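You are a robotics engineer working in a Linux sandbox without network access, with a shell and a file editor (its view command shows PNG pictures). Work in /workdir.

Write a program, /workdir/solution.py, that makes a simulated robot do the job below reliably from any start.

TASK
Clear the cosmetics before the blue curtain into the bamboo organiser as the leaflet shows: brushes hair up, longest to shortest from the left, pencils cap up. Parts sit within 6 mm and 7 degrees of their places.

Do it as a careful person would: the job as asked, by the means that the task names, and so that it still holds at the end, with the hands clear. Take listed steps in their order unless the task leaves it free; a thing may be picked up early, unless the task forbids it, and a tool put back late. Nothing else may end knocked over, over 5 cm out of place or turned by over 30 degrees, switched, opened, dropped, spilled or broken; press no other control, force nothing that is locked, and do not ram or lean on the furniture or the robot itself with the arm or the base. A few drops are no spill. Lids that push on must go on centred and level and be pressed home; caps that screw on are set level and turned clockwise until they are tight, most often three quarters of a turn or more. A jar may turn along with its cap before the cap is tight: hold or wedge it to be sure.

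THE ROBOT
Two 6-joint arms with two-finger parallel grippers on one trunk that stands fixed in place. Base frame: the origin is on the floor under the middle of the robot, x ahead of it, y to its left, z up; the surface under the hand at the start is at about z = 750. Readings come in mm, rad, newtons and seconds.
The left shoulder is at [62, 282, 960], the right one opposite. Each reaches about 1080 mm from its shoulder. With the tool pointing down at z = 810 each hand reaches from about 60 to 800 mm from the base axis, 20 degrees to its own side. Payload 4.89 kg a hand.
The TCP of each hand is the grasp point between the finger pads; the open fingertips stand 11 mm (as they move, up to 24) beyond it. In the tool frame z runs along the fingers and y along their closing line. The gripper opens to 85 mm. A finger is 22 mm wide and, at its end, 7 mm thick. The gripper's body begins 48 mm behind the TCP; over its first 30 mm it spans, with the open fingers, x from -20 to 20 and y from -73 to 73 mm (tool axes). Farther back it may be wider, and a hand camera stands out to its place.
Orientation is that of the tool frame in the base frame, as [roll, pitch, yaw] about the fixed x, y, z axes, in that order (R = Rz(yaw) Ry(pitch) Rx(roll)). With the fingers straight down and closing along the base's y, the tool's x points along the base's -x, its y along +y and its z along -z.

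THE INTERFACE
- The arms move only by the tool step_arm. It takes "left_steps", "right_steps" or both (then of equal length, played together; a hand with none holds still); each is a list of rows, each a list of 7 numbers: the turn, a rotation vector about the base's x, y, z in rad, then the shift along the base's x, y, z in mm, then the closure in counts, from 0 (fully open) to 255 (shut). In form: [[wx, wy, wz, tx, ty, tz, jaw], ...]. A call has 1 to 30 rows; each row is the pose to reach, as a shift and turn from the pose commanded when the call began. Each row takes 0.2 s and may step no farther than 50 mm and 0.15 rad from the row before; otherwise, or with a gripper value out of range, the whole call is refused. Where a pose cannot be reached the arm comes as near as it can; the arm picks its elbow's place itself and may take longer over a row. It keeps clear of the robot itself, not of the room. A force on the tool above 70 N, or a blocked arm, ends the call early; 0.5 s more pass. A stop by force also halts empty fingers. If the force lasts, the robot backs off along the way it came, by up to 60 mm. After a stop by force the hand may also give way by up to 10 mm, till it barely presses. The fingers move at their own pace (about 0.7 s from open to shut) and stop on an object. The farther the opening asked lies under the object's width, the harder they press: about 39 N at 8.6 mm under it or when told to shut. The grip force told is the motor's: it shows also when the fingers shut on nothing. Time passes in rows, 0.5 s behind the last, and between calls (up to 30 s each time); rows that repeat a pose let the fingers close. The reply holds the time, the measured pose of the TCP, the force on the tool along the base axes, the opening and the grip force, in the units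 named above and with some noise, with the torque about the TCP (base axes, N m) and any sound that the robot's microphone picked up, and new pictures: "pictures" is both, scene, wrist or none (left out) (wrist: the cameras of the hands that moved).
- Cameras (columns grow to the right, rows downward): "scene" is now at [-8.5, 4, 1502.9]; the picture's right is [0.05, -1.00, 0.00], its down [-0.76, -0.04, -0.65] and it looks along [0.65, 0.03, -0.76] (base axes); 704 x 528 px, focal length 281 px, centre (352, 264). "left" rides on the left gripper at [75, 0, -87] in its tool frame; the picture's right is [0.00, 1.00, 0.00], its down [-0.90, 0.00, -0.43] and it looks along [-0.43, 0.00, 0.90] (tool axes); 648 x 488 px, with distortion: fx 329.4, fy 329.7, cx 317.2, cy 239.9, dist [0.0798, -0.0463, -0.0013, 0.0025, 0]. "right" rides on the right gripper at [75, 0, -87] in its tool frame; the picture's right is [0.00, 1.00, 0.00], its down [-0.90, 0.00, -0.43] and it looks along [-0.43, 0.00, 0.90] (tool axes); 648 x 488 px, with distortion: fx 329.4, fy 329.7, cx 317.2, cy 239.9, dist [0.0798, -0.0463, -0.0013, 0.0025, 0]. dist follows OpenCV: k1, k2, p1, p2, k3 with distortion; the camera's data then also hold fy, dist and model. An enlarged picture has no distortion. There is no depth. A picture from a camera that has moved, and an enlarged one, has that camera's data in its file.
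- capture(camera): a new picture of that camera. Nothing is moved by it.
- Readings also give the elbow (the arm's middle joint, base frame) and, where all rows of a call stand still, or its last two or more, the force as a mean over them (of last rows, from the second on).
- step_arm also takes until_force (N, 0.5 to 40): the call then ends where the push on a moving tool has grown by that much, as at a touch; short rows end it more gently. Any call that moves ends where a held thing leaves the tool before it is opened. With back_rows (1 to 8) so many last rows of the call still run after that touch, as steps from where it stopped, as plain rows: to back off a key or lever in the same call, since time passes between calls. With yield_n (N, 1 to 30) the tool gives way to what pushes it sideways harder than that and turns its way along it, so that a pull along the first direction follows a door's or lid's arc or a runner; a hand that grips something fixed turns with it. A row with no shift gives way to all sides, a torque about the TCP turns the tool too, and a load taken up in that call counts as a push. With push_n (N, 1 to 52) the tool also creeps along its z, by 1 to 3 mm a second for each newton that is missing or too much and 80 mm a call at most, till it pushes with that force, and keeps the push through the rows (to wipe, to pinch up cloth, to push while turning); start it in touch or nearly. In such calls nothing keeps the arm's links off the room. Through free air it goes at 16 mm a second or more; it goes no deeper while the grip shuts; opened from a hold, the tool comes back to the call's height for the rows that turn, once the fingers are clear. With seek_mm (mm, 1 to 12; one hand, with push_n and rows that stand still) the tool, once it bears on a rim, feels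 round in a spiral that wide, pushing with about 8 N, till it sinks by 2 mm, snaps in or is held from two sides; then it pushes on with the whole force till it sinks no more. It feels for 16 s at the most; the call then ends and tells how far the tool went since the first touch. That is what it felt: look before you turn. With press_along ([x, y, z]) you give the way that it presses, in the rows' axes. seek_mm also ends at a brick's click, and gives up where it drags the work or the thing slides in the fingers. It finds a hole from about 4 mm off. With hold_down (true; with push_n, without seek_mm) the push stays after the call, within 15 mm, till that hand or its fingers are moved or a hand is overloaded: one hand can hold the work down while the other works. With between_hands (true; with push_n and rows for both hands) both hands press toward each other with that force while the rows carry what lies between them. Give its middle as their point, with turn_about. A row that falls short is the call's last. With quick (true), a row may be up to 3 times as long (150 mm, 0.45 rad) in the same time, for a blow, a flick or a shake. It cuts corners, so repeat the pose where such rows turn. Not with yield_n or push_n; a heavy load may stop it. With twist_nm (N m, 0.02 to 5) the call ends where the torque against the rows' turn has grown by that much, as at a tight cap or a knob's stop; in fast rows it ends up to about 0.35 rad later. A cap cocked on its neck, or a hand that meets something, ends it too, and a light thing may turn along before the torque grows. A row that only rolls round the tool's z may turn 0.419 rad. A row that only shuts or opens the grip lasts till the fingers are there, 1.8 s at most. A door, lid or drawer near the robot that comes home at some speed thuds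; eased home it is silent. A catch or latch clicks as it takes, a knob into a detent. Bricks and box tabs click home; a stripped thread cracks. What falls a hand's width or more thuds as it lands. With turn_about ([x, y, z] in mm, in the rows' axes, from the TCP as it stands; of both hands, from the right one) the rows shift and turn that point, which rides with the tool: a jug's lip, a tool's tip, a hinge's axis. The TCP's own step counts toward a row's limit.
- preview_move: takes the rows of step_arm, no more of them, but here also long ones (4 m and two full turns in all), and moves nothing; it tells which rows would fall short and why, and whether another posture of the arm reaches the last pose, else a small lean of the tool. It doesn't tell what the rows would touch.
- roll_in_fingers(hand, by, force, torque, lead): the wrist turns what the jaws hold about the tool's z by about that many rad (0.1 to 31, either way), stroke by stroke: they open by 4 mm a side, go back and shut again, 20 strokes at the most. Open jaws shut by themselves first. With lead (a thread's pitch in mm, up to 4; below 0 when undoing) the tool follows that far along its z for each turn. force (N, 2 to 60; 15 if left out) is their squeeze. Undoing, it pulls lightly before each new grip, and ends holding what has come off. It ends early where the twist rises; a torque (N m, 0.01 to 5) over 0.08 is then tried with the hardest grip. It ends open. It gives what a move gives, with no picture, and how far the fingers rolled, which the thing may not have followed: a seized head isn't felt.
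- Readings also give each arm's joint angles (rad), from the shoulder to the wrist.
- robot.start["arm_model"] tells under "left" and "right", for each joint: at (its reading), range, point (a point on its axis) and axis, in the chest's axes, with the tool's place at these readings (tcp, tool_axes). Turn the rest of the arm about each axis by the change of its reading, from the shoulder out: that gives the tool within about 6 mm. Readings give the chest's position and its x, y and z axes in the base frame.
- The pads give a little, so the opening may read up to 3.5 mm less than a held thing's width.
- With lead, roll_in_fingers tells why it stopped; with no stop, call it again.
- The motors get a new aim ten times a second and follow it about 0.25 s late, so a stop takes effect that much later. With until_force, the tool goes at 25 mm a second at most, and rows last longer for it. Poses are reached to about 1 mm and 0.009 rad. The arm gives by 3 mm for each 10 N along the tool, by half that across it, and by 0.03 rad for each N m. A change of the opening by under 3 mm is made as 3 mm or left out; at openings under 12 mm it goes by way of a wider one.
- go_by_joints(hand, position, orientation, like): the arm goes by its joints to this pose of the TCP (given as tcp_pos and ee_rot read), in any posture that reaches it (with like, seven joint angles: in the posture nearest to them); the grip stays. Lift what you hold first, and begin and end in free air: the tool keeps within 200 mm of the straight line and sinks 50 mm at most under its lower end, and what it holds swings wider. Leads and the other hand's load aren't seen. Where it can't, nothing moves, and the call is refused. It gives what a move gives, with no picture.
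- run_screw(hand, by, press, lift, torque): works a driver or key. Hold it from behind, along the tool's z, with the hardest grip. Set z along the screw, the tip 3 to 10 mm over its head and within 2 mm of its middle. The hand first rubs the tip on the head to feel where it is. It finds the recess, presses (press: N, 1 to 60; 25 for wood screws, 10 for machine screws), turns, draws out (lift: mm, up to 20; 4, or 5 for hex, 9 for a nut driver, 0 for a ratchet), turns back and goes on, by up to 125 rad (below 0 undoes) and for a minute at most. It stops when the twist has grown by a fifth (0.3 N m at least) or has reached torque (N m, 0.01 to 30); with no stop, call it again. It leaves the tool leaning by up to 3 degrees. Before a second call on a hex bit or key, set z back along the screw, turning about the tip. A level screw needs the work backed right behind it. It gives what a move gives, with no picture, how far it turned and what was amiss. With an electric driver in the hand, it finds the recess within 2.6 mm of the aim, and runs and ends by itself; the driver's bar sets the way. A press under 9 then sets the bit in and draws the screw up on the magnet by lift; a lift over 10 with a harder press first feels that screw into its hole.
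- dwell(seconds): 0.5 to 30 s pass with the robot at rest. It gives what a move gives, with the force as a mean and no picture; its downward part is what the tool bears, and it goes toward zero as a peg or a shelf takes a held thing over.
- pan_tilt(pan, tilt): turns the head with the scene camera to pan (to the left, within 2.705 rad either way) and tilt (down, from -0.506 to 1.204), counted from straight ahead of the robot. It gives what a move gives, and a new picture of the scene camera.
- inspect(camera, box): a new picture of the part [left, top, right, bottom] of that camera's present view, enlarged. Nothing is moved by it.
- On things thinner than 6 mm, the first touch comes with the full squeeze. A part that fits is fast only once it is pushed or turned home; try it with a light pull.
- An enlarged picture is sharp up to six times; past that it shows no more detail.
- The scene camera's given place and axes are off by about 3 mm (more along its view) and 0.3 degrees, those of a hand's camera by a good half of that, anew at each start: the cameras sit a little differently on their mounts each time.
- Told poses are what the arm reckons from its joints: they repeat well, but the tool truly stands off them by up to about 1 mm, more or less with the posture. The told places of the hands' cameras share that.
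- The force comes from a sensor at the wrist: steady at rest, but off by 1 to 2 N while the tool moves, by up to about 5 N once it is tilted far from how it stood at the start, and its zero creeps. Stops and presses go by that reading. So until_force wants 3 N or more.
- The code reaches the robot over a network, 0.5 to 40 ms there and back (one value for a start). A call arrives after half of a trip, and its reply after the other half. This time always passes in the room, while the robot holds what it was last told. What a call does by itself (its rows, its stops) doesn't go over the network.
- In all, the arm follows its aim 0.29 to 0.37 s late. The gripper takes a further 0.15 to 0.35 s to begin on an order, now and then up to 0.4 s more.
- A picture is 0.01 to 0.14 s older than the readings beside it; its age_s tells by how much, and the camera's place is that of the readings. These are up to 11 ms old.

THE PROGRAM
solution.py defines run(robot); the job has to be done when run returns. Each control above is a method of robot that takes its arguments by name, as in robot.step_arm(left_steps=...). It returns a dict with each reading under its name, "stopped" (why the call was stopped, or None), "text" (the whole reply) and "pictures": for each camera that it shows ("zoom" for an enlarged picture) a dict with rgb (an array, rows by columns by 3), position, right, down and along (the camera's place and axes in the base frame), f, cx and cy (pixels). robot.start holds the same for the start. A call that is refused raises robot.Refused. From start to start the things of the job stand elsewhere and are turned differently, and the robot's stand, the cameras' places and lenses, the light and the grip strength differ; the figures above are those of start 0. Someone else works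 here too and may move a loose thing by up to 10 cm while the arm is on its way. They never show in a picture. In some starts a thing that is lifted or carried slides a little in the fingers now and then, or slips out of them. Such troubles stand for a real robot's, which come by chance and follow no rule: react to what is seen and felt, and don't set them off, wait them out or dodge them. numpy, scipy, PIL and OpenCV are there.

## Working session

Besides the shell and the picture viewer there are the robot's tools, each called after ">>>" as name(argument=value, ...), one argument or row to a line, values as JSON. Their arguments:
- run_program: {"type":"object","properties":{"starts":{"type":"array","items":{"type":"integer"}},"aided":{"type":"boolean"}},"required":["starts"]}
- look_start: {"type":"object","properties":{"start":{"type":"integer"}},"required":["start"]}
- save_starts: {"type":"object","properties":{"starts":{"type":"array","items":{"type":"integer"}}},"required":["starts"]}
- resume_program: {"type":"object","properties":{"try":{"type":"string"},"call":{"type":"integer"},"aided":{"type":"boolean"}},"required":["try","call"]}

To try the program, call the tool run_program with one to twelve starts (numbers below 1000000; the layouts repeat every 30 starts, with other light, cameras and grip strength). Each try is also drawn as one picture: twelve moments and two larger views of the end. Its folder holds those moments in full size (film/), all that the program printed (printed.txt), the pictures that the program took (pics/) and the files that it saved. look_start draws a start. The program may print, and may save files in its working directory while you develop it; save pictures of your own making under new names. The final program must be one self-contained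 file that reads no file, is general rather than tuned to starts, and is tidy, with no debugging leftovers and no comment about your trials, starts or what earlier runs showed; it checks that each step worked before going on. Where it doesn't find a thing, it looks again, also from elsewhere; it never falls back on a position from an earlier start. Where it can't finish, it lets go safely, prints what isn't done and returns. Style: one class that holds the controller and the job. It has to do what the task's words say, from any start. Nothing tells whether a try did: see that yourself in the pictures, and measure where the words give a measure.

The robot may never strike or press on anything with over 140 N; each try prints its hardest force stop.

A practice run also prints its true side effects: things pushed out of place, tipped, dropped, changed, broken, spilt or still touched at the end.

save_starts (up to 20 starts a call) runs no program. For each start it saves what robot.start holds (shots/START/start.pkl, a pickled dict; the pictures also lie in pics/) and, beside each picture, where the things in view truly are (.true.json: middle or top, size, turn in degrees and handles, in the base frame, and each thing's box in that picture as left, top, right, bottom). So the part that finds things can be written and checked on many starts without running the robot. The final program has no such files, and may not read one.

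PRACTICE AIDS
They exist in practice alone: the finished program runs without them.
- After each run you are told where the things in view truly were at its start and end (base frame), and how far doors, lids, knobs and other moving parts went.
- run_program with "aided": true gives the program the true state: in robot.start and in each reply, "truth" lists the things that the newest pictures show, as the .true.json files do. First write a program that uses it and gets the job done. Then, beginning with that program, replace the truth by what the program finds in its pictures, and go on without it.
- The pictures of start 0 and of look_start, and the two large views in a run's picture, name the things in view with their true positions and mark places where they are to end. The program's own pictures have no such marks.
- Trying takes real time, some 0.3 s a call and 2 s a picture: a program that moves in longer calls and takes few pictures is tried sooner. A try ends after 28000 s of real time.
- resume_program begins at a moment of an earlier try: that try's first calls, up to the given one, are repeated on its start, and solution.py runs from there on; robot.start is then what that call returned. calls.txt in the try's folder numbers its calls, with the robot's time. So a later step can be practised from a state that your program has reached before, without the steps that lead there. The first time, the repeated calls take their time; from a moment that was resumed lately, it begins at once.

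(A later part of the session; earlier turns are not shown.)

```bash
cd /workdir && cat src/cb_organiser.py src/d_body.py src/e_plan.py src/g_class.py
```

```text
# ---------------------------------------------------------------- seeing the organiser

def find_bamboo(view):
    """The organiser's rough pose, from where its colour fills its shape, or None."""
    red, green, blue = cv2.split(view.log)
    wood = ((red - blue > 0.42) & (green - blue > 0.25) & (red > green) & (red > 4.3))
    wood = cv2.GaussianBlur(wood.astype(np.float32), (0, 0), 1)
    inside = np.array([(x, y, top) for low, high, top in TIERS
                       for x in np.linspace(low[0] + 5, high[0] - 5, 3)
                       for y in np.linspace(low[1] + 5, high[1] - 5, 7)])
    around = np.array([(x, y, z) for x, z in ((-110, TABLE), (114, 816)) for y in range(-160, 161, 20)]
                      + [(x, y, TABLE + 20 * (y > 0)) for x in range(-90, 1, 10) for y in (-182, 182)])
    best, spans = np.array([600.0, 300.0, 0.0]), np.array([300, 400, 0.3])
    for counts in (41, 55, 5), (13, 13, 13), (9, 9, 9):
        trials = best + np.array(list(itertools.product(*map(np.linspace, -spans, spans, counts))))
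        poses = flat_poses(trials)
        scores = (sample(wood, project(view, carry(poses, inside))).mean(1)
                  - 0.7 * sample(wood, project(view, carry(poses, around))).mean(1))
        best, spans = trials[scores.argmax()], spans * 2.6 / (np.array(counts) - 1)
    return poses[scores.argmax()] if scores.max() > 0.35 else None


def organiser_edges(eye):
    """Points on the organiser's edges for an eye in its frame, and the way to the lighter side."""
    angles = np.linspace(0, 2 * np.pi, 24, endpoint=False)
    outward = np.column_stack([np.cos(angles), np.sin(angles), 0 * angles])
    holes = [spec['hole'] for spec in THINGS.values() if spec['hole'][2] > TIERS[0][2]]
    points = [(x, y, rim - 1) + radius * outward for x, y, rim, radius in holes]
    ways = [outward] * len(holes)
    for (low, high, top), axis, sign in itertools.product(TIERS, (0, 1), (-1, 1)):
        edge = (low if sign < 0 else high)[axis]
        if sign * edge == (100, 170)[axis]:
            line = np.linspace((*low, top), (*high, top), int(high[1 - axis] - low[1 - axis]) // 6)[1:-1]
            line[:, axis] = edge
            if sign * (eye[axis] - edge) > 0:
                line[:, 2] = TABLE
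            points.append(line)
            ways.append(np.tile(-sign * np.eye(3)[axis], (len(line), 1)))
    return np.concatenate(points), np.concatenate(ways)


def match_edges(view, site, reach):
    """Pairs the organiser's edge points with the steps to light that lie within reach of them."""
    points, ways = organiser_edges(carry(np.linalg.inv(site), view.eye))
    offsets = np.linspace(-reach, reach, 61)
    lines = carry(site, points[:, None] + offsets[:, None] * ways[:, None])
    pixels = project(view, lines)
    run = pixels[:, -1] - pixels[:, 0]
    reds = np.exp(sample(view.log[..., 0], pixels) / 2)
    slopes = np.gradient(reds, offsets, axis=1) / reds.mean(1, keepdims=True)
    slopes /= np.maximum(np.linalg.norm(run, axis=1) / reach / 2, 0.5)[:, None]
    peaks, rows = slopes.argmax(1), np.arange(len(points))
    shown = (sample(view.free, pixels) > 0.99).all(1)
    found = shown & (slopes[rows, peaks] > 0.035) & (peaks > 0) & (peaks < 60)
    tangents = np.cross(UP, ways)
    along = unit(project(view, carry(site, points + tangents)) - project(view, carry(site, points)))
    across = along[:, ::-1] * (1, -1) * (np.linalg.norm(lines[:, 30] - view.eye, axis=1) / view.fx)[:, None]
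    return SimpleNamespace(points=points[found], pixels=pixels[rows, peaks][found],
                           across=across[found], shown=shown.sum())


def fit_organiser(views, site, site_spread, mount_spread, reaches):
    """Fits the organiser's pose and the camera's mount; the spreads tell how far each may be off.

    Returns both, and the least share of the edges in any view that the fit explains.
    """
    spreads = np.r_[site_spread, np.multiply(mount_spread, (1, 1, 1.6, 0.002, 0.002, 0.002)),
                    np.full(3 * len(views), 0.25 * (len(views) > 1))]

    def state(x):
        change = x * spreads
        cameras = [remounted(view, change[4:10] + np.r_[stray, 0, 0, 0])
                   for view, stray in zip(views, change[10:].reshape(-1, 3))]
        return site @ pose(change[:3], change[3] * UP), change[4:10], cameras

    def misses(x):
        at, _, cameras = state(x)
        return [((project(camera, carry(at, match.points)) - match.pixels) * match.across).sum(1)
                for camera, match in zip(cameras, matches)]

    def residuals(x):
        miss = np.concatenate(misses(x))
        return np.r_[1.5 * miss / (1 + (miss / 0.3) ** 2) ** 0.3, x]

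    x = np.zeros(len(spreads))
    for reach in reaches:
        at, _, cameras = state(x)
        matches = [match_edges(camera, at, reach) for camera in cameras]
        x = least_squares(residuals, x, max_nfev=12).x
    support = min(((np.abs(miss) < 0.7).sum() + 0.3 * max(30 - match.shown, 0)) / max(match.shown, 30)
                  for miss, match in zip(misses(x), matches))
    return *state(x)[:2], support


def organiser_corners(site):
    return carry(site, [(x, y, top) for low, high, top in TIERS for x, y in itertools.product(*zip(low, high))])


# ---------------------------------------------------------------- the robot's body and the room

def fingertip(gap):
    """How far the fingertips stand beyond the TCP."""
    return np.interp(gap, (20, 35, 50, 70, 85), (24.2, 23.3, 21.0, 16.3, 10.8))


def fill(low, high, radius):
    """Balls (x, y, z, radius) that stand in for a box."""
    rows = []
    for a, b in zip(low, high):
        inset = min(0.85 * radius, (b - a) / 2)
        rows.append(np.linspace(a + inset, b - inset, int((b - a - 2 * inset) / radius / 1.5 + 1.9)))
    return np.array([(*centre, radius) for centre in itertools.product(*rows)])


def hand_balls(gap):
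    """The gripper at this opening, in the tool frame."""
    g, tip = gap / 2, fingertip(gap)
    finger = np.concatenate([
        fill((-11, g, tip - 6), (11, g + 7, tip), 2.6),
        fill((-11, g, tip - 37), (11, g + 13, tip - 5), 5),
        fill((-14, g, tip - 58), (14, g + 30, tip - 37), 9),
        fill((-20, 8, -85), (20, g / 3 + 45, tip - 54), 12),
        fill((-14, 35, -100), (14, g / 8 + 66, -50), 13)])
    return np.concatenate([
        finger, finger * (1, -1, 1, 1), fill((-20, -20, -85), (20, 20, -48), 13),
        [(0, 0, z, 39) for z in (-112, -135, -160)], fill((62, -18, -114), (99, 18, -80), 10),
        fill((35, -15, -140), (80, 15, -105), 14), fill((-55, -18, -118), (-34, 18, -81), 10)])


def hand_solids(tool, gap):
    """The room that the fingers and the gripper's body take up."""
    return [solid(tool, (-14, -gap / 2 - 14, -20), (14, gap / 2 + 14, 25)),
            solid(tool, (-20, -75, -90), (20, 75, -25)), solid(tool, (-55, -45, -300), (99, 45, -80))]


def shoulder(side):
    return np.array([60.0, 420.0 if side == 'left' else -420.0, 960.0])


def arm_balls(side, tools):
    """The wrist and forearm for each tool pose, and whether the arm reaches it with ease."""
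    sign, root = 1 if side == 'left' else -1, shoulder(side)
    x, z = tools[:, :3, 0], tools[:, :3, 2]
    wrist = tools[:, :3, 3] - 242 * z
    flat = wrist[:, :2] - root[:2]
    far = np.maximum(np.linalg.norm(flat, axis=1), 128)
    azimuth = np.arctan2(flat[:, 1], flat[:, 0]) + sign * np.arcsin(127 / far)
    out = np.column_stack([np.cos(azimuth), np.sin(azimuth), 0 * azimuth])
    across = np.cross(UP, out)
    link = unit(np.cross(z, across))
    knee = wrist - 100 * link
    ahead, high = ((knee - root) * out).sum(1), knee[:, 2] - root[2]
    span = np.hypot(ahead, high)
    bend = np.arccos(np.clip((span ** 2 + 425 ** 2 - 392 ** 2) / (850 * span), -1, 1))
    lift = (np.arctan2(high, ahead) + bend)[:, None]
    elbow = root + 425 * (np.cos(lift) * out + np.sin(lift) * UP)
    fore = root + ahead[:, None] * out + high[:, None] * UP
    swing = sign * (z * across).sum(1)
    easy = ((ahead > 195) & (span < 805) & (sign * azimuth > -1.08) & (swing > -0.93) & (swing < 0.8)
            & ((x * link).sum(1) < np.cos(0.3)))
    centres = [wrist + 60 * z, wrist + 25 * z, wrist - 18 * z, wrist - 50 * link, knee - 18 * link,
               knee + 60 * sign * across, fore + 18 * sign * across]
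    centres += [fore + share * (elbow - fore) for share in np.arange(0.12, 1, 0.12)]
    centres = np.stack(centres, 1)
    return np.dstack([centres, np.full(centres.shape[:2], 48.0)]), easy


def thing_balls(thing):
    """A thing's shape in its own frame."""
    balls, low = [], 0.0
    for part in thing.parts:
        high, radius = part[0], max(part[1:3])
        size = min(radius, 9.0, (high - low) / 2)
        ring = section(thing, radius)[::4 if radius > 15 else 6] / radius if radius > size else np.zeros((1, 2))
        for s in np.linspace(low + size, high - size, int((high - low) / size / 1.5) + 1):
            here = max(radius_at(thing, s), 1.0)
            balls += [(*(point * (here - min(size, here))), s, min(size, here)) for point in ring]
        low = high
    if thing.nozzle:
        balls += [(x, 0, thing.nozzle[1], 5) for x in np.arange(thing.nozzle[0] - 3, 10, -7)]
    return np.array(balls)


def solid(at, low, high, corner=0.0, margin=0.0):
    """A box in a frame, its upright edges rounded, that is to be kept clear by a margin."""
    half = np.subtract(high, low) / 2
    centre = at @ pose(np.add(high, low) / 2)
    return SimpleNamespace(centre=centre[:3, 3], axes=centre[:3, :3], half=half, corner=corner,
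                           margin=margin, reach=np.abs(centre[:3, :3]) @ half + margin)


def thing_solids(thing, at, margin=1.0):
    solids, low = [], 0.0
    for part in thing.parts:
        high, r_low, r_high = part[:3]
        cuts = np.linspace(0, 1, 2 + (int(abs(r_high - r_low) / 1.3) if thing.lies else 0))
        for a, b in zip(cuts, cuts[1:]):
            r = max(r_low + (r_high - r_low) * a, r_low + (r_high - r_low) * b)
            corner = 2.5 if thing.square and r_low == thing.parts[0][1] else r
            solids.append(solid(at, (-r, -r, low + (high - low) * a), (r, r, low + (high - low) * b),
                                corner, margin))
        low = high
    if thing.nozzle:
        reach, high = thing.nozzle
        solids.append(solid(at, (0, -4, high - 7), (reach, 4, high + 5), 0, margin))
    return solids


def organiser_solids(at):
    return [solid(at, (*low, TABLE), (*high, top), 0, 1.5) for low, high, top in TIERS]


def room_solids(at):
    """Table, curtains, shelf and the leaflet's stand, around where the organiser was found."""
    easel = at @ pose((-62, 0, TABLE), (0, 0.523, 0))
    return [solid(at, (-400, -1200, 500), (600, 800, TABLE)),
            solid(at, (215, -1200, 500), (600, 800, 2000)),
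            solid(at, (197, -305, 500), (600, -235, 2000)),
            solid(at, (107, -100, 500), (283, 76, 2000), 88),
            solid(at, (140, 40, 500), (600, 800, 2000), 0, 4),
            solid(at, (105, -1200, 500), (600, -874, 2000), 0, 4),
            solid(easel, (0, 180, -50), (200, 600, 305), 0, 4)]


def slack(balls, solids, enough=20.0):
    """For each set of balls, its least distance from the solids beyond their margins."""
    flat = balls.reshape(-1, 4)
    least = np.full(len(flat), enough)
    low = (flat[:, :3] - flat[:, 3:]).T.copy() - enough
    high = (flat[:, :3] + flat[:, 3:]).T.copy() + enough
    box_low, box_high = low.min(1), high.max(1)
    for s in solids:
        s_low, s_high = s.centre - s.reach, s.centre + s.reach
        if (s_high < box_low).any() or (s_low > box_high).any():
            continue
        near = np.flatnonzero((low[2] < s_high[2]) & (high[0] > s_low[0]) & (low[0] < s_high[0])
                              & (high[1] > s_low[1]) & (low[1] < s_high[1]))
        local = np.abs((flat[near, :3] - s.centre) @ s.axes) - s.half
        plan = local[:, :2] + s.corner
        side = np.hypot(*np.maximum(plan, 0).T) + np.minimum(plan.max(1), 0) - s.corner
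        distance = (np.hypot(np.maximum(side, 0), np.maximum(local[:, 2], 0))
                    + np.minimum(np.maximum(side, local[:, 2]), 0))
        least[near] = np.minimum(least[near], distance - flat[near, 3] - s.margin)
    return least.reshape(balls.shape[:2]).min(1)


def placed_balls(poses, balls):
    centres = carry(poses, balls[:, :3])
    return np.dstack([centres, np.broadcast_to(balls[:, 3], centres.shape[:2])])


def clearance(side, tools, gap, solids, load=None, lifts=(0,), enough=20.0):
    """The slack of hand, load and arm at each tool pose and these heights above it."""
    tools = np.reshape(tools, (-1, 4, 4))
    poses = np.concatenate([shifted(tools, lift * UP) for lift in lifts])
    arm, easy = arm_balls(side, poses)
    easy = easy.reshape(len(lifts), -1).all(0)
    result = np.full(len(tools), -99.0)
    if easy.any():
        keep = np.tile(easy, len(lifts))
        hand = hand_balls(gap) if load is None else np.concatenate([hand_balls(gap), load])
        balls = np.concatenate([placed_balls(poses[keep], hand), arm[keep]], 1)
        result[easy] = slack(balls, solids, enough).reshape(len(lifts), -1).min(0)
    return result


def to_state(tool):
    """A tool pose as x, y, z, yaw, tilt and roll; near the tool's usual poses these are smooth."""
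    angles = Rotation.from_matrix(tool[:3, :3] * (-1, 1, -1)).as_euler('ZYX')
    return np.r_[tool[:3, 3], angles * (1, -1, 1)]


def to_tools(states):
    tools = np.tile(np.eye(4), (len(states), 1, 1))
    tools[:, :3, :3] = Rotation.from_euler('ZYX', states[:, 3:] * (1, -1, 1)).as_matrix() * (-1, 1, -1)
    tools[:, :3, 3] = states[:, :3]
    return tools


def overhead(side, state, height):
    """A state at another height, drawn in toward the shoulder as far as the arm needs."""
    states = np.tile(state, (8, 1))
    states[:, :2] += 20 * np.arange(8)[:, None] * unit(shoulder(side)[:2] - state[:2])
    states[:, 2] = height
    return states[arm_balls(side, to_tools(states))[1].argmax()]


def crossings(side, ends, tilts):
    """Yields chains of states between two ends: straight, drawn back, and eased to these tilts."""
    tilts = [np.pi] + [tilt for tilt in tilts if tilt < max(abs(end[4]) for end in ends)]
    for tilt, back, share in itertools.product(tilts, (0, 35, 75), (0.5, 0, 1)):
        eased = np.array(ends)
        eased[:, :2] += back * unit(OPEN_AIR - eased[:, :2])
        eased[:, 4] = eased[:, 4].clip(-tilt, tilt)
        first, last = (overhead(side, state, state[2]) for state in eased)
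        via = np.r_[(first + last)[:3] / 2 - (back, 0, 0), (first + share * (last - first))[3:]]
        yield [ends[0], first, via, last, ends[1]]


def trace(states, step, turn):
    """Tool poses along a chain of states, no farther apart than step and turn."""
    legs = []
    for a, b in zip(states, states[1:]):
        count = max(np.linalg.norm(b[:3] - a[:3]) / step, np.linalg.norm(b[3:] - a[3:]) / turn)
        legs.append(np.linspace(a, b, int(np.ceil(count - 1e-6)) + 1)[1:])
    return to_tools(np.concatenate(legs + [np.array(states[-1:])] * (not sum(map(len, legs)))))


# ---------------------------------------------------------------- grips

Move = namedtuple('Move', 'thing grip spot room merit')  # without a spot, it goes to the hole


def girth(thing):
    """The width between the pads where the thing is held."""
    return 2 * max(max(part[1:3]) for part in thing.parts[:-1 if 'brush' in thing.name else None])


def opening(thing, tight=False):
    spare = (6.5 if tight else 10.0) if girth(thing) < 20 else (9.0 if tight else 14.0)
    return float(np.clip(girth(thing) + spare, 13.0, 85.0))


def look_height(thing):
    """How far above its grip the hand stands for the last look at a thing."""
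    return 100 if thing.length > 100 and not thing.lies else 70


def drawn_back(thing, tools):
    """The tool poses at which the fingers are clear of a thing that they have let go of."""
    return tools @ pose((0, 0, -35 - (girth(thing) / 2 if thing.length > 70 else 15)))


def grip_options(thing, at, to_stand):
    """Tool poses that hold a resting thing, and a cost for each.

    A lying thing that is to be stood up is taken with the fingers slanting toward its foot, so
    that they still slant downward once it is upright.
    """
    tools, costs = [], []
    low, high = thing.grip
    if thing.lies:
        way = heading(thing, at)
        if to_stand:
            best = low + 4
            choices = itertools.product(np.arange(low, high + 1, 4), [way],
                                        [(tilt, 0) for tilt in (-0.5, -0.36, -0.66, -0.83, -1.0)])
        else:
            best = 0.54 * thing.length
            span = (9, thing.length - 9) if thing.seam else (0.26 * thing.length, high + 6)
            leans = [(0, 0), (-0.3, 0), (0.3, 0)] + [(0, -0.15), (0, 0.15)] * (thing.rest[0] > 4)
            choices = itertools.product(np.linspace(*span, 13), (way, way + np.pi), leans)
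        for s, yaw, (tilt, roll) in choices:
            point = carry(at, (0, 0, s))
            corner = 11 * abs(np.sin(tilt)) + 15 * abs(roll)  # of the fingertips, under their middle
            depth = min(16, (point[2] - TABLE - 0.7 - corner) / np.cos(tilt))
            tools.append(tool_pose(point, yaw, tilt) @ pose(turn=(roll, 0, 0))
                         @ pose((0, 0, depth - fingertip(girth(thing)))))
            costs.append(0.06 * abs(s - best) + 5 * abs(tilt + 0.5 * to_stand) + 20 * abs(roll))
    else:
        tall = thing.length > 100
        way = heading(thing, at) if thing.square else 0.0
        yaws = way + np.arange(0, 2 * np.pi, np.pi / (2 if thing.square else 18))
        tilts = (1.05, 1.25) if tall else (0, 0.25, 0.5, 0.75, -0.25, 0.95, -0.5)
        for s, yaw, tilt in itertools.product((low, high), yaws, tilts):
            tools.append(tool_pose(carry(at, (0, 0, s)), yaw, tilt) @ pose((0, 0, -6 * tall)))
            costs.append(0.05 * (s - low) + 3 * abs(tilt - tilts[0]) + 0.6 * abs(wrap(yaw)))
    return np.array(tools), np.array(costs)


# ---------------------------------------------------------------- the job

class Tidier:
    """Holds the controller, what is known of the table, and the steps of the job."""

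    def __init__(self, robot):
        self.robot = robot
        self.readings = dict(robot.start)
        self.things = [Thing(name) for name in THINGS]
        self.gap = {'left': 85.0, 'right': 85.0}
        self.mount = {'left': np.zeros(6), 'right': np.zeros(6), 'scene': np.zeros(6)}
        self.home = None  # where the organiser was first found; the room is laid out from it
        self.site = None  # where the organiser is now
        self.site_known = False
        self.head = None  # the head camera's whole view
        self.balked = []  # hands and grips that turned out to be out of reach
        self.doubtful = True  # whether something has left the place where it was known

    def loose(self):
        return [thing for thing in self.things if thing.pose is not None and not thing.stowed]

    def missing(self):
        return [thing for thing in self.things if thing.pose is None and thing.held is None]

    def move_site(self, site):
        """Notes a new place of the organiser, and with it of what stands in it."""
        for thing in self.things:
            if thing.stowed:
                thing.pose = site @ np.linalg.inv(self.site) @ thing.pose
        self.site = site

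    def in_hole(self, thing):
        return thing.pose is not None and near(thing.pose, self.seat(thing), 10, np.pi)

    def lose(self, thing):
        thing.pose, thing.held, thing.stowed, thing.measured = None, None, False, False
        self.doubtful = True
```

```bash
cd /workdir && cat src/h_planner.py src/i_move.py
```

```text
    # ------------------------------------------------------------ planning

    def obstacles(self, *but):
        if self.home is None:
            return []
        solids = room_solids(self.home) + organiser_solids(self.site)
        for thing in self.things:
            if thing.pose is not None and thing not in but:
                solids += thing_solids(thing, thing.pose, 2.0 if thing.stowed else 1.0)
        return solids

    def seat(self, thing):
        """The thing's pose in its hole."""
        return self.site @ pose((*thing.hole[:2], FLOOR))

    def grips(self, side, thing, at, to_stand, solids):
        """The grips that this hand can reach freely, best first."""
        tools, costs = grip_options(thing, at, to_stand)
        for _, balked in filter(lambda entry: entry[0] == side, self.balked):
            costs[near(tools, balked, 30, 0.35)] = np.inf
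        own = [] if thing.lies else thing_solids(thing, at, -1.0)
        found = []
        for tight in (False, True):
            gap = opening(thing, tight)
            room = clearance(side, tools, gap, solids[1:], lifts=(0, 9, 25, 50, look_height(thing)), enough=8.0)
            room[clearance(side, tools, gap, solids[:1] + own, lifts=(1, 25, 50, 75), enough=1.0) < 0] = -99
            found += [SimpleNamespace(side=side, to_stand=to_stand, index=k, tool=tools[k], gap=gap,
                                      room=room[k], merit=min(room[k], 6) - costs[k] - 2.5 * tight)
                      for k in np.flatnonzero((room >= 0) & np.isfinite(costs))]
            if found and max(grip.room for grip in found) > 3:
                break
        return sorted(found, key=lambda grip: -grip.merit)

    def seating(self, thing, held, solids):
        """The best tool pose that has the held thing in its hole, and the slack there."""
        count = thing.turns or 36
        tools = np.array([self.seat(thing) @ spin(2 * np.pi * k / count) @ np.linalg.inv(held)
                          for k in range(count)])
        room = clearance('left', tools, opening(thing, True), solids,
                         lifts=(0, thing.depth / 2, thing.depth + 12), enough=8.0)
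        room[~arm_balls('left', drawn_back(thing, tools))[1]] = -99
        yaws = np.arctan2(-tools[:, 0, 1], tools[:, 1, 1])
        best = np.argmax(np.minimum(room, 6) - 1.5 * np.abs(yaws) - 50 * (room < 0))
        return tools[best], room[best]

    def plan_stow(self, thing, at, solids):
        """The left hand's best move that takes a thing resting at a pose straight to its hole."""
        best = None
        for grip in self.grips('left', thing, at, True, solids):
            if best and grip.merit <= best.merit:
                break
            room = self.seating(thing, np.linalg.inv(grip.tool) @ at, solids)[1]
            merit = grip.merit + 0.7 * (min(room, 5) - 5) - 6 * (min(grip.room, room) < SNUG)
            if room >= 0 and (not best or merit > best.merit):
                best = Move(thing, grip, None, min(grip.room, room), merit)
        return best

    def free_spots(self, thing, solids):
        """Poses on the clear front of the table where a thing can be left, best first."""
        yaws = np.arange(0, 2 * np.pi, np.pi / 6)
        grid = np.array(list(itertools.product(range(-90, 91, 20), range(-620, -219, 25), yaws)))
        places = carry(self.home, grid * (1, 1, 0))
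        turned = {yaw: resting_pose(thing, 0, 0, yaw) for yaw in yaws}
        spots = np.array([shifted(turned[yaw], place) for place, yaw in zip(places, grid[:, 2])])
        balls = placed_balls(spots, thing_balls(thing)[::1 if thing.lies else 3])
        edge = (balls[..., 0] - balls[..., 3]).min(1) - carry(self.home, (-128, 0, 0))[0]
        room = np.minimum(slack(balls, solids[1:], 35.0), edge - 8)
        costs = np.hypot(grid[:, 0] + 20, grid[:, 1] + 330) / 8 - room
        costs += 3 * np.abs(wrap(grid[:, 2] - heading(thing, thing.pose)))
        return [spots[k] for k in np.argsort(costs, kind='stable') if room[k] > 8]

    def obstacles_then(self, thing):
        """The obstacles as they will be when it is this thing's turn."""
        earlier = [other for other in self.things[:self.things.index(thing)] if not other.stowed]
        return self.obstacles(thing, *earlier) + [
            part for other in earlier for part in thing_solids(other, self.seat(other), 2.0)]

    def ferry_grips(self, thing, solids):
        """The grips of both hands for carrying a thing as it rests, best first."""
        grips = [grip for side in SIDES for grip in self.grips(side, thing, thing.pose, False, solids)]
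        return sorted(grips, key=lambda grip: (grip.room < SNUG, -grip.merit - 2 * (grip.side == 'left')))

    def plan_ferry(self, thing, spared=()):
        """A move to a spot, clear of the spared room, from where the left hand can stow the thing."""
        solids, later, onward, best = self.obstacles(thing), self.obstacles_then(thing), {}, None
        grips = self.ferry_grips(thing, solids)
        spots = self.free_spots(thing, solids + list(spared)) if grips else []
        for grip in grips[:40] if spots else []:
            puts = np.array(spots) @ np.linalg.inv(thing.pose) @ grip.tool
            for k in self.open_spots(grip, puts, solids):
                key = np.round(spots[k] if thing.lies or thing.turns else spots[k][:, 3], 2).tobytes()
                if key not in onward and len(onward) < 150:
                    onward[key] = self.plan_stow(thing, spots[k], later)
                then = onward.get(key)
                if then and (not best or then.merit + grip.merit > best.merit):
                    best = Move(thing, grip, spots[k], min(grip.room, then.room), then.merit + grip.merit)
                if then and then.merit > GOOD_GRIP:
                    return best
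        return best

    @staticmethod
    def open_spots(grip, puts, solids):
        """Yields the indices of the tool poses at which this grip can let go."""
        for first in range(0, len(puts), 100):
            room = clearance(grip.side, puts[first:first + 100], grip.gap, solids[1:],
                             lifts=(0, 25, 60), enough=8.0)
            yield from first + np.flatnonzero(room > 5)

    def easy_grip(self, thing, solids):
        return next((grip for grip in self.ferry_grips(thing, solids) if grip.room >= SNUG), None)

    def plan_clearing(self, thing):
        """The next move that gets a thing to a free spot: it, or first what is in its way."""
        ferry = self.plan_ferry(thing)
        if self.easy_grip(thing, self.obstacles(thing)):
            return ferry
        loose = [other for other in self.loose() if other is not thing]
        loose.sort(key=lambda other: slack(placed_balls(thing.pose[None], thing_balls(thing)),
                                           thing_solids(other, other.pose), 150.0)[0])
        stuck = []
        for group in (group for count in range(1, 5) for group in itertools.combinations(loose[:5], count)):
            grip = set(group) - set(stuck) and self.easy_grip(thing, self.obstacles(thing, *group))
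            for other in (other for other in group if other not in stuck) if grip else ():
                aside = self.plan_ferry(other, hand_solids(grip.tool, grip.gap))
                if aside and aside.grip.room >= SNUG:
                    return aside
                stuck.append(other)
        return ferry

    def next_move(self, thing):
        """What to lift next so that this thing gets stowed, or None."""
        direct = self.plan_stow(thing, thing.pose, self.obstacles(thing))
        if not direct or direct.room < SNUG:
            move = self.plan_clearing(thing)
            if not direct or move and (move.thing is not thing or move.room > direct.room + 1):
                return move
        fixed = self.obstacles(*self.loose())
        filled = fixed + thing_solids(thing, self.seat(thing), 2.0)
        for other in self.loose():  # none may be shut in once this thing stands in its hole
            if (other is not thing and np.linalg.norm(middle(other) - self.seat(thing)[:3, 3]) < 250
                    and not self.easy_grip(other, filled) and self.ferry_grips(other, fixed)):
                return self.plan_clearing(other) or direct
        return direct

    def route(self, side, start, goal, solids, gaps, load=None):
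        """A clear chain of states from start to goal: up, across and down. Loads travel low.

        gaps holds the fingers' opening at the start and at the goal.
        """
        ends, best = [to_state(start), to_state(goal)], (0.0, None)
        for state in ends:
            outward = np.arctan2(*(state[:2] - shoulder(side)[:2])[::-1])
            state[3] = outward + wrap(state[3] - outward)
        level, spare = (CRUISE, 0) if load is None else (ends[0][2] + 20, 15)

        def room(states, gap, step=15):
            return clearance(side, trace(states, step, 0.07), gap, solids, load, enough=12.0).min()

        for rise in (0, 25, 55, 90, 140, 200) + (-40, -80) * (load is None):
            overs = [overhead(side, end, max(end[2] + spare, level + rise)) for end in ends]
            if all(room([end, over], gap, 10) >= min(room([end], gap), 2) - 3
                   for end, over, gap in zip(ends, overs, gaps)):
                for across in crossings(side, overs, (0.85, 0.4) if load is None else (0.85,)):
                    least = room(across, gaps[1])
                    if least > best[0]:
                        best = least, [ends[0], *across, ends[1]]
                    if least >= 10:
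                        return best[1]
        return best[1]

    # ------------------------------------------------------------ moving

    def tool(self, side):
        """The measured pose of a hand."""
        matrix = pose(self.readings[side + '_tcp_pos'])
        matrix[:3, :3] = Rotation.from_euler('xyz', self.readings[side + '_ee_rot']).as_matrix()
        return matrix

    def play(self, side, tools, gaps=None, **options):
        """Sends the hand through these poses. Returns whether nothing stopped it."""
        gaps = np.broadcast_to(self.gap[side] if gaps is None else gaps, len(tools))
        counts = np.interp(gaps, (0, 5.5, 12, 18.8, 34.8, 52, 68.8, 85),
                           (255, 238, 220, 199, 150, 100, 50, 0))
        for first in range(0, len(tools), 23):  # so few rows turn by less than half a turn
            now, part = self.tool(side), slice(first, first + 23)
            if not near(now, tools[first], 49, 0.148):
                return False
            turns = Rotation.from_matrix(tools[part, :3, :3] @ now[:3, :3].T).as_rotvec()
            rows = np.column_stack([turns, tools[part, :3, 3] - now[:3, 3], counts[part]])
            self.readings.update(self.robot.step_arm(**{side + '_steps': rows.tolist()}, **options))
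            self.gap[side] = float(gaps[part][-1])
            if self.readings['stopped']:
                self.doubtful |= 'until_force' not in options
                return False
        return True

    def glide(self, side, *goals, step=40.0, gap=None, **options):
        """Moves straight through nearby poses. Returns whether the last one was reached."""
        states = [to_state(self.tool(side))]
        for goal in goals:
            states.append(to_state(goal))
            states[-1][3] = states[-2][3] + wrap(states[-1][3] - states[-2][3])
        return self.play(side, trace(states, step, 0.12), gap, **options) and self.is_at(side, goals[-1])

    def is_at(self, side, goal):
        return near(self.tool(side), goal, 5, 0.05)

    def set_gap(self, side, gap):
        self.play(side, self.tool(side)[None], gap)

    def feel_down(self, side, goal, step, force=3.0):
        """Creeps toward a pose. Returns whether something was touched on the way."""
        return not self.glide(side, goal, step=step, until_force=force)

    def fly(self, side, goal, load=None, gap=None):
        """Goes to a pose by a clear route, with a thing in the hand or without."""
        balls = load and placed_balls(load.held[None], thing_balls(load))[0]
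        gaps = self.readings[side + '_grip_width'], gap or self.readings[side + '_grip_width']
        chain = self.route(side, self.tool(side), goal, self.obstacles(load), gaps, balls)
        if chain is None:
            return False
        pace = (42, 0.125) if load is None else (30, 0.11)
        up = trace(chain[:2], *pace)
        narrowing = up[-1:] if gaps[1] < gaps[0] - 4 else up[:0]
        on = np.concatenate([narrowing, trace(chain[1:-1], *pace), trace(chain[-2:], 30, 0.12), [goal]])
        gaps = [self.gap[side]] * len(up) + [gap or self.gap[side]] * len(on)
        return self.play(side, np.concatenate([up, on]), gaps) and self.is_at(side, goal)

    def park(self, *sides):
        """Takes hands out of the head camera's view and the other arm's way."""
        goals = {side: tool_pose(PARKED[side], 0) for side in sides}
        return all([self.is_at(side, goal) or self.fly(side, goal) for side, goal in goals.items()])

    def travel(self, side, goal, load=None, gap=None):
        """Goes to a pose once the other hand is out of the way."""
        return self.park(OTHER[side]) and self.fly(side, goal, load, gap)
```

```bash
cd /workdir && cat src/j_look.py src/k_handle.py
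```

```text
    # ------------------------------------------------------------ looking

    def view(self, camera):
        """What a camera sees now."""
        picture = self.robot.capture(camera=camera)['pictures'][camera]
        return self.prepared(camera, picture)

    def prepared(self, camera, picture):
        view = remounted(make_view(picture), self.mount[camera])
        if camera in SIDES:
            hide_hand(view, self.tool(camera), self.readings[camera + '_grip_width'])
        return view

    def zoom(self, camera, view, points, most=4.0):
        """The part of a camera's present view that shows these points, enlarged."""
        pixels, size = project(view, points), np.array(view.free.shape[::-1])
        low, high = np.clip([pixels.min(0), pixels.max(0)], 0, size)
        half = size / 2 * np.clip(1.05 * np.max((high - low) / size), 1 / most, 0.98)
        centre = np.clip((low + high) / 2, half, size - half)
        box = [int(edge) for edge in (*(centre - half), *(centre + half))]
        return self.prepared(camera, self.robot.inspect(camera=camera, box=box)['pictures']['zoom'])

    def head_mosaic(self, points):
        """The head's view of these points, put together from enlarged tiles of equal exposure."""
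        whole = self.robot.capture(camera='scene')['pictures']['scene']['rgb']
        pixels, size, tile = project(self.head, points), np.array(whole.shape[1::-1]), (128, 96)
        low, high = np.clip([pixels.min(0), pixels.max(0)], 0, size)
        counts = np.ceil((high - low) / tile - 0.1).astype(int).clip(1)
        first = np.clip((low + high - counts * tile) / 2, 0, size - counts * tile).astype(int)
        pictures = []
        for j, i in np.ndindex(*counts[::-1]):
            left, top = (first + np.multiply(tile, (i, j))).tolist()
            box = [left, top, left + tile[0], top + tile[1]]
            picture = self.robot.inspect(camera='scene', box=box)['pictures']['zoom']
            gain = whole[top:box[3], left:box[2]].mean((0, 1)) / picture['rgb'].mean((0, 1))
            pictures.append({**picture, 'rgb': picture['rgb'] * gain})
        rows = np.reshape([one['rgb'] for one in pictures], (*counts[::-1], *whole.shape))
        return self.prepared('scene', {**pictures[0], 'rgb': np.vstack([np.hstack(row) for row in rows])})

    def masked(self, view, subject=None, organiser=True):
        """A copy of a view in which what may hide the subject is marked."""
        view = SimpleNamespace(**vars(view) | dict(free=view.free.copy()))
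        farthest = np.inf
        if subject and self.in_hole(subject):
            farthest = np.linalg.norm((subject.pose[:3, 3] - view.eye)[:2])
        elif organiser:
            hide_organiser(view, self.site)
        for thing in self.things:
            if (thing.pose is not None and thing is not subject
                    and np.linalg.norm((thing.pose[:3, 3] - view.eye)[:2]) < farthest):
                hide_thing(view, thing, thing.pose)
        return view

    def find_organiser(self):
        """Finds the organiser with the head camera, turning the head if need be."""
        for pan, tilt in (0.0, 0.8), (0.4, 0.8), (0.0, 0.6), (-0.4, 0.8):
            self.head = self.prepared('scene', self.robot.pan_tilt(pan=pan, tilt=tilt)['pictures']['scene'])
            site = find_bamboo(self.head)
            if site is not None:
                close = self.zoom('scene', self.head, organiser_corners(site), 6.0)
                self.move_site(fit_organiser([close], site, (9, 9, 0, 0.04), 0, (12, 8, 6, 4, 3, 2))[0])
                return True
        return False

    def calibrate(self, side, stands, site_spread):
        """Looks at the organiser from several stands and fits it and the hand camera's mount."""
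        views = []
        for place, yaw, tilt in stands:
            if self.travel(side, tool_pose(carry(self.site, place), yaw, tilt)):
                close = self.zoom(side, self.view(side), organiser_corners(self.site))
                views.append(self.masked(close, organiser=False))
        if len(views) < 2:
            return False
        reaches = (10, 7, 5, 4, 3, 2, 1.5) if max(site_spread) > 1 else (5, 4, 3, 2, 1.5)
        site, mount, support = fit_organiser(views, self.site, site_spread, 1.7, reaches)
        if support < 0.4:
            return False
        self.move_site(site)
        self.mount[side] += mount
        return True

    def measure_organiser(self):
        """Measures the organiser, and by it how the three cameras sit on their mounts."""
        for _ in range(3):
            self.park('right', 'left')
            if not self.find_organiser():
                return False
            if self.home is None:
                self.home = pose(self.site[:3, 3] * (1, 1, 0))
            if self.calibrate('left', LEFT_STANDS, (5, 5, 0.4, 0.03)):
                break
        else:
            return False
        if np.linalg.norm(self.site[:2, 3] - self.home[:2, 3]) < 18:
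            self.home = pose(self.site[:3, 3] * (1, 1, 0))
        self.park('left')
        close = self.masked(self.zoom('scene', self.head, organiser_corners(self.site), 6.0), organiser=False)
        self.mount['scene'] += fit_organiser([close], self.site, (0,) * 4, 3.0, (12, 8, 6, 4, 3, 2))[1]
        self.calibrate('right', RIGHT_STANDS, (0.3, 0.3, 0.3, 0.001))
        self.site_known = self.doubtful = True
        return True

    def table_grid(self):
        """Points 2 mm apart on the table before the curtain."""
        x, y = np.meshgrid(np.arange(-128, 212, 2), np.arange(-850, -168, 2), indexing='ij')
        return np.dstack([x, y, 0 * x + TABLE]) + self.home[:3, 3]

    def search(self, *views):
        """Looks in these views for the things whose places are not known."""
        grid = self.table_grid()
        for names in SEARCH_ORDER:
            group = [thing for thing in self.missing() if thing.name in names]
            for thing, at, _ in identify(map(self.masked, views), group, grid) if group else ():
                thing.pose = at

    def drop_absent(self, view, things):
        """Gives up the places of things that a view should show and does not."""
        for thing in things:
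            at, score, share = fit_resting(self.masked(view, thing), thing, thing.pose, 3, False)
            if share > 0.6 and score < PRESENT:
                self.lose(thing)

    def look_down(self, point, attempt=0):
        """Takes a hand to where its camera looks down on a point. Returns which hand, or None."""
        solids, stands = self.obstacles(), []
        for side, short in itertools.product(SIDES, (15, 60, 105)):
            way = unit((point - shoulder(side)) * (1, 1, 0))
            stand = tool_pose(point * (1, 1, 0) - short * way + CRUISE * UP, np.arctan2(way[1], way[0]) / 2)
            if clearance(side, stand, 85, solids)[0] > 10:
                stands.append((side, stand))
        for side, stand in stands[attempt % max(len(stands), 1):]:
            if self.travel(side, stand, gap=85):
                return side
        return None

    def measure(self, side, view, thing):
        """Measures a resting thing that a hand's camera shows. Returns whether that worked."""
        open_view, at = self.masked(view, thing), thing.pose
        for _ in range(4):
            start, (at, score, share) = at, fit_resting(open_view, thing, at, 8, not thing.measured)
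            if np.linalg.norm(middle(thing, at) - middle(thing, start)) < 7:
                break
        if share < 0.35:
            return False
        if score < PRESENT:
            thing.decoys += [] if thing.measured else [middle(thing)]
            self.lose(thing)
            return False
        close = self.masked(self.zoom(side, view, surroundings(thing, at)), thing)
        at, score, _ = max((fit_resting(close, thing, at, span, False) for span in (1.5, 7)),
                           key=lambda fit: fit[1])
        if score < PRESENT + 0.05:
            return False
        if not thing.measured or np.linalg.norm(middle(thing, at) - middle(thing)) > 8:
            thing.pose, at = at, turned_right(close, thing, at)
        thing.measured = at is not None
        if thing.measured:
            thing.pose = at
        return thing.measured

    def examine(self, thing):
        """Measures a thing from above, and with it those close by that are not measured yet."""
        for attempt in range(4):
            if thing.measured or thing.pose is None:
                return
            centre = middle(thing)
            side = self.look_down(centre, 2 * attempt + attempt // 2)
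            if side:
                view = self.view(side)
                for other in [thing] + [other for other in self.loose() if other is not thing]:
                    if not other.measured and np.linalg.norm((middle(other) - centre)[:2]) < 115:
                        self.measure(side, view, other)

    def examine_all(self):
        for thing in sorted(self.loose(), key=lambda thing: -middle(thing)[1]):
            self.examine(thing)

    def stands_in_hole(self, thing, view):
        """Whether a view shows the thing in its hole; None if it shows too little of it."""
        known, stowed = thing.pose, thing.stowed
        thing.pose, thing.stowed = self.seat(thing), True
        if known is not None:
            thing.pose[:3, :3] = known[:3, :3]
        at, score, share = fit_leaning(self.masked(view, thing), thing, thing.pose)
        if share > 0.2 and score > PRESENT:
            thing.pose = at
            return True
        thing.pose, thing.stowed = known, stowed
        return False if share > 0.2 else None

    def check_holes(self, things):
        """Looks at these things' holes from several stands; a thing is lost if none shows it there."""
        absent = set()
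        for place, yaw, tilt in CHECK_STANDS:
            if things and self.travel('left', tool_pose(carry(self.site, place), yaw, tilt), gap=85):
                view = self.view('left')
                verdicts = {thing: self.stands_in_hole(thing, view) for thing in things}
                absent |= {thing for thing in things if verdicts[thing] is False}
                things = [thing for thing in things if not verdicts[thing]]
        for thing in absent.intersection(things):
            self.lose(thing)

    def survey(self):
        """Checks the whole table with the head camera; the hands look for what that misses."""
        self.park('right', 'left')
        view = self.head_mosaic(carry(self.home, TABLE_SPAN))
        self.drop_absent(view, self.loose())
        self.search(view)
        self.examine_all()
        if self.missing():
            sides = (self.look_down(carry(self.home, station)) for station in STATIONS)
            self.search(*[self.view(side) for side in sides if side])
            self.examine_all()
        self.doubtful = False

    # ------------------------------------------------------------ handling

    def holds(self, side, thing):
        return 0.5 * girth(thing) < self.readings[side + '_grip_width'] < girth(thing) + 3

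    def height_over(self, side, tool):
        return self.tool(side)[2, 3] - tool[2, 3]

    def rise(self, side, height):
        return self.glide(side, shifted(self.tool(side), height * UP), step=25)

    def aim(self, thing, grip):
        """Takes a last look from above the grip. Returns the tool pose to grip at, or None."""
        side = grip.side
        above = shifted(grip.tool, look_height(thing) * UP)
        wide = 85 if clearance(side, above, 85, self.obstacles())[0] > 3 else grip.gap
        if not self.travel(side, above, gap=wide):
            self.balked.append((side, grip.tool))
            return None
        if abs(self.readings[side + '_grip_width'] - wide) > 4:
            self.set_gap(side, wide)
        view = self.view(side)
        if not self.measure(side, view, thing):
            thing.measured = False
            return None
        self.drop_absent(view, [other for other in self.loose() if other is not thing
                                and np.linalg.norm(middle(other) - grip.tool[:3, 3]) < 170])
        tool = grip_options(thing, thing.pose, grip.to_stand)[0][grip.index]
        room = clearance(side, tool, grip.gap, self.obstacles(thing)[1:], lifts=(0, 25, 60))[0]
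        return tool if near(tool, grip.tool, 10, 0.17) and room > -0.5 and not self.doubtful else None

    def grasp(self, thing, grip):
        """Takes a thing into the hand. Returns whether it is held."""
        side, tool = grip.side, self.aim(thing, grip)
        if tool is None:
            return False
        height = self.height_over(side, tool)
        self.glide(side, shifted(tool, height * UP), gap=grip.gap)
        self.set_gap(side, grip.gap)
        free = not self.feel_down(side, shifted(tool, 3 * thing.lies * UP), 4.5, 4.0)
        if free and thing.lies:  # the fingertips find the table and stay just off it
            self.feel_down(side, shifted(tool, -4 * UP), 0.8)
            free = self.height_over(side, tool) < 1.5
            self.rise(side, 0.8)
        if free:
            self.set_gap(side, 0)
            if self.holds(side, thing):
                thing.held, thing.pose, thing.stowed = np.linalg.inv(tool) @ thing.pose, None, False
                return True
            self.set_gap(side, grip.gap)
        self.rise(side, height)
        thing.measured, self.doubtful = False, True
        return False

    def let_go(self, side, thing, gap):
        """Opens the fingers on a thing that rests, and notes where it was left."""
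        thing.pose, thing.held = self.tool(side) @ thing.held, None
        self.set_gap(side, gap)

    def lay_down(self, thing, grip, spot):
        """Sets the held thing down at a free spot."""
        side, tool = grip.side, spot @ np.linalg.inv(thing.held)
        for _ in range(2):
            if self.travel(side, shifted(tool, 20 * UP), thing) or not self.holds(side, thing):
                break
        if not self.holds(side, thing):
            return self.lose(thing)
        there = np.linalg.norm((self.tool(side) - tool)[:2, 3]) < 5
        foot = shifted(self.tool(side), -self.height_over(side, tool) * UP)
        if not self.feel_down(side, shifted(foot, 4 * UP), 3.0, 4.0):
            self.feel_down(side, shifted(foot, -5 * UP), 0.8)
        self.rise(side, 0.6)
        there = there and abs(self.height_over(side, tool)) < 3
        self.let_go(side, thing, grip.gap)
        self.rise(side, 60)
        thing.pose = spot
        if not there:
            self.lose(thing)

    def look_at_hole(self, thing):
        """Measures the held thing and the organiser anew. Returns whether both were seen."""
        view, tool = self.view('left'), self.tool('left')
        at, score, _ = fit_held(view, thing, tool)
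        if score < PRESENT:
            return False
        thing.held = np.linalg.inv(tool) @ at
        hide_thing(view, thing, at)
        site, _, support = fit_organiser([self.masked(view, organiser=False)], self.site,
                                         (1, 1, 0.5, 0.004), 0, (3, 2, 1.5))
        if support > 0.4:
            self.move_site(site)
        self.site_known = support > 0.2
        return self.site_known

    def insert(self, thing):
        """Lowers the held thing into its hole and lets go. Returns whether it got there."""
        tool = self.seating(thing, thing.held, self.obstacles(thing))[0]
        turn = np.linalg.inv(self.seat(thing)) @ tool @ thing.held
        if not self.travel('left', shifted(tool, (thing.depth + 14) * UP), thing):
            return False
        for offset in (0, 2.5, -2.5, 5, -5):
            if not (self.holds('left', thing) and self.look_at_hole(thing)):
                return False
            tool = self.seat(thing) @ turn @ np.linalg.inv(thing.held)
            tool = shifted(tool, offset * np.cross(tool[:3, 1], UP))
            hover = shifted(tool, (thing.depth + 4) * UP)
            self.glide('left', shifted(hover, 6 * UP), hover, hover, step=6)
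            for height, step, force in (thing.depth - 4, 1.0, 4.0), (3, 4.0, 7.0), (-5, 0.8, 3.0):
                if self.feel_down('left', shifted(tool, height * UP), step, force):
                    break
            if self.height_over('left', tool) < 3 and self.holds('left', thing):
                self.let_go('left', thing, opening(thing, True))
                return True
            self.glide('left', shifted(hover, 10 * UP), step=15)
        return False

    def withdraw(self, thing):
        """Draws the open hand back from a thing in its hole, and checks that it stands there."""
        back = drawn_back(thing, self.tool('left'))
        self.glide('left', back, back, step=12)
        thing.stowed = True
        if not self.stands_in_hole(thing, self.view('left')):
            self.check_holes([thing])
        if thing.stowed and thing.nozzle:
            thing.measured = False
            self.examine(thing)
            thing.stowed = thing.stowed and thing.pose[:3, 0] @ self.site[:3, 0] > np.cos(0.07)

    def stow(self, thing):
        """Gets one thing into its hole, clearing the way to it if need be."""
        for _ in range(12):
            if thing.stowed or not (self.site_known or self.measure_organiser()):
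                return
            if self.doubtful or thing.pose is None:
                self.survey()
            self.examine(thing)
            if thing.pose is None:
                continue
            move = self.next_move(thing)
            if not move:
                return
            load, grip, spot = move[:3]
            origin = load.pose
            if not self.grasp(load, grip):
                continue
            if spot is None and self.insert(load):
                self.withdraw(load)
            else:
                self.lay_down(load, grip, origin if spot is None else spot)

    def let_down(self):
        """Lowers whatever a hand still holds until it rests, and lets go of it."""
        for side, thing in itertools.product(SIDES, self.things):
            if thing.held is not None and self.holds(side, thing):
                tool = self.tool(side)
                self.feel_down(side, shifted(tool, (TABLE - tool[2, 3]) * UP), 2.0)
                self.let_go(side, thing, opening(thing))
                self.rise(side, 60)

    def work(self):
        """Does the job, going over it once more if the last look finds something amiss."""
        try:
            for _ in range(2):
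                for thing in self.things:
                    self.stow(thing)
                if self.site_known:
                    self.check_holes([thing for thing in self.things if thing.stowed])
                if all(thing.stowed for thing in self.things):
                    break
        except self.robot.Refused as refusal:
            print('The robot refused a move:', refusal)
            self.let_down()
        self.park('right', 'left')
        left = [thing.name for thing in self.things if not thing.stowed]
        print('Not done: ' + ', '.join(left) if left else 'All is in the organiser.')


def run(robot):
    Tidier(robot).work()
```

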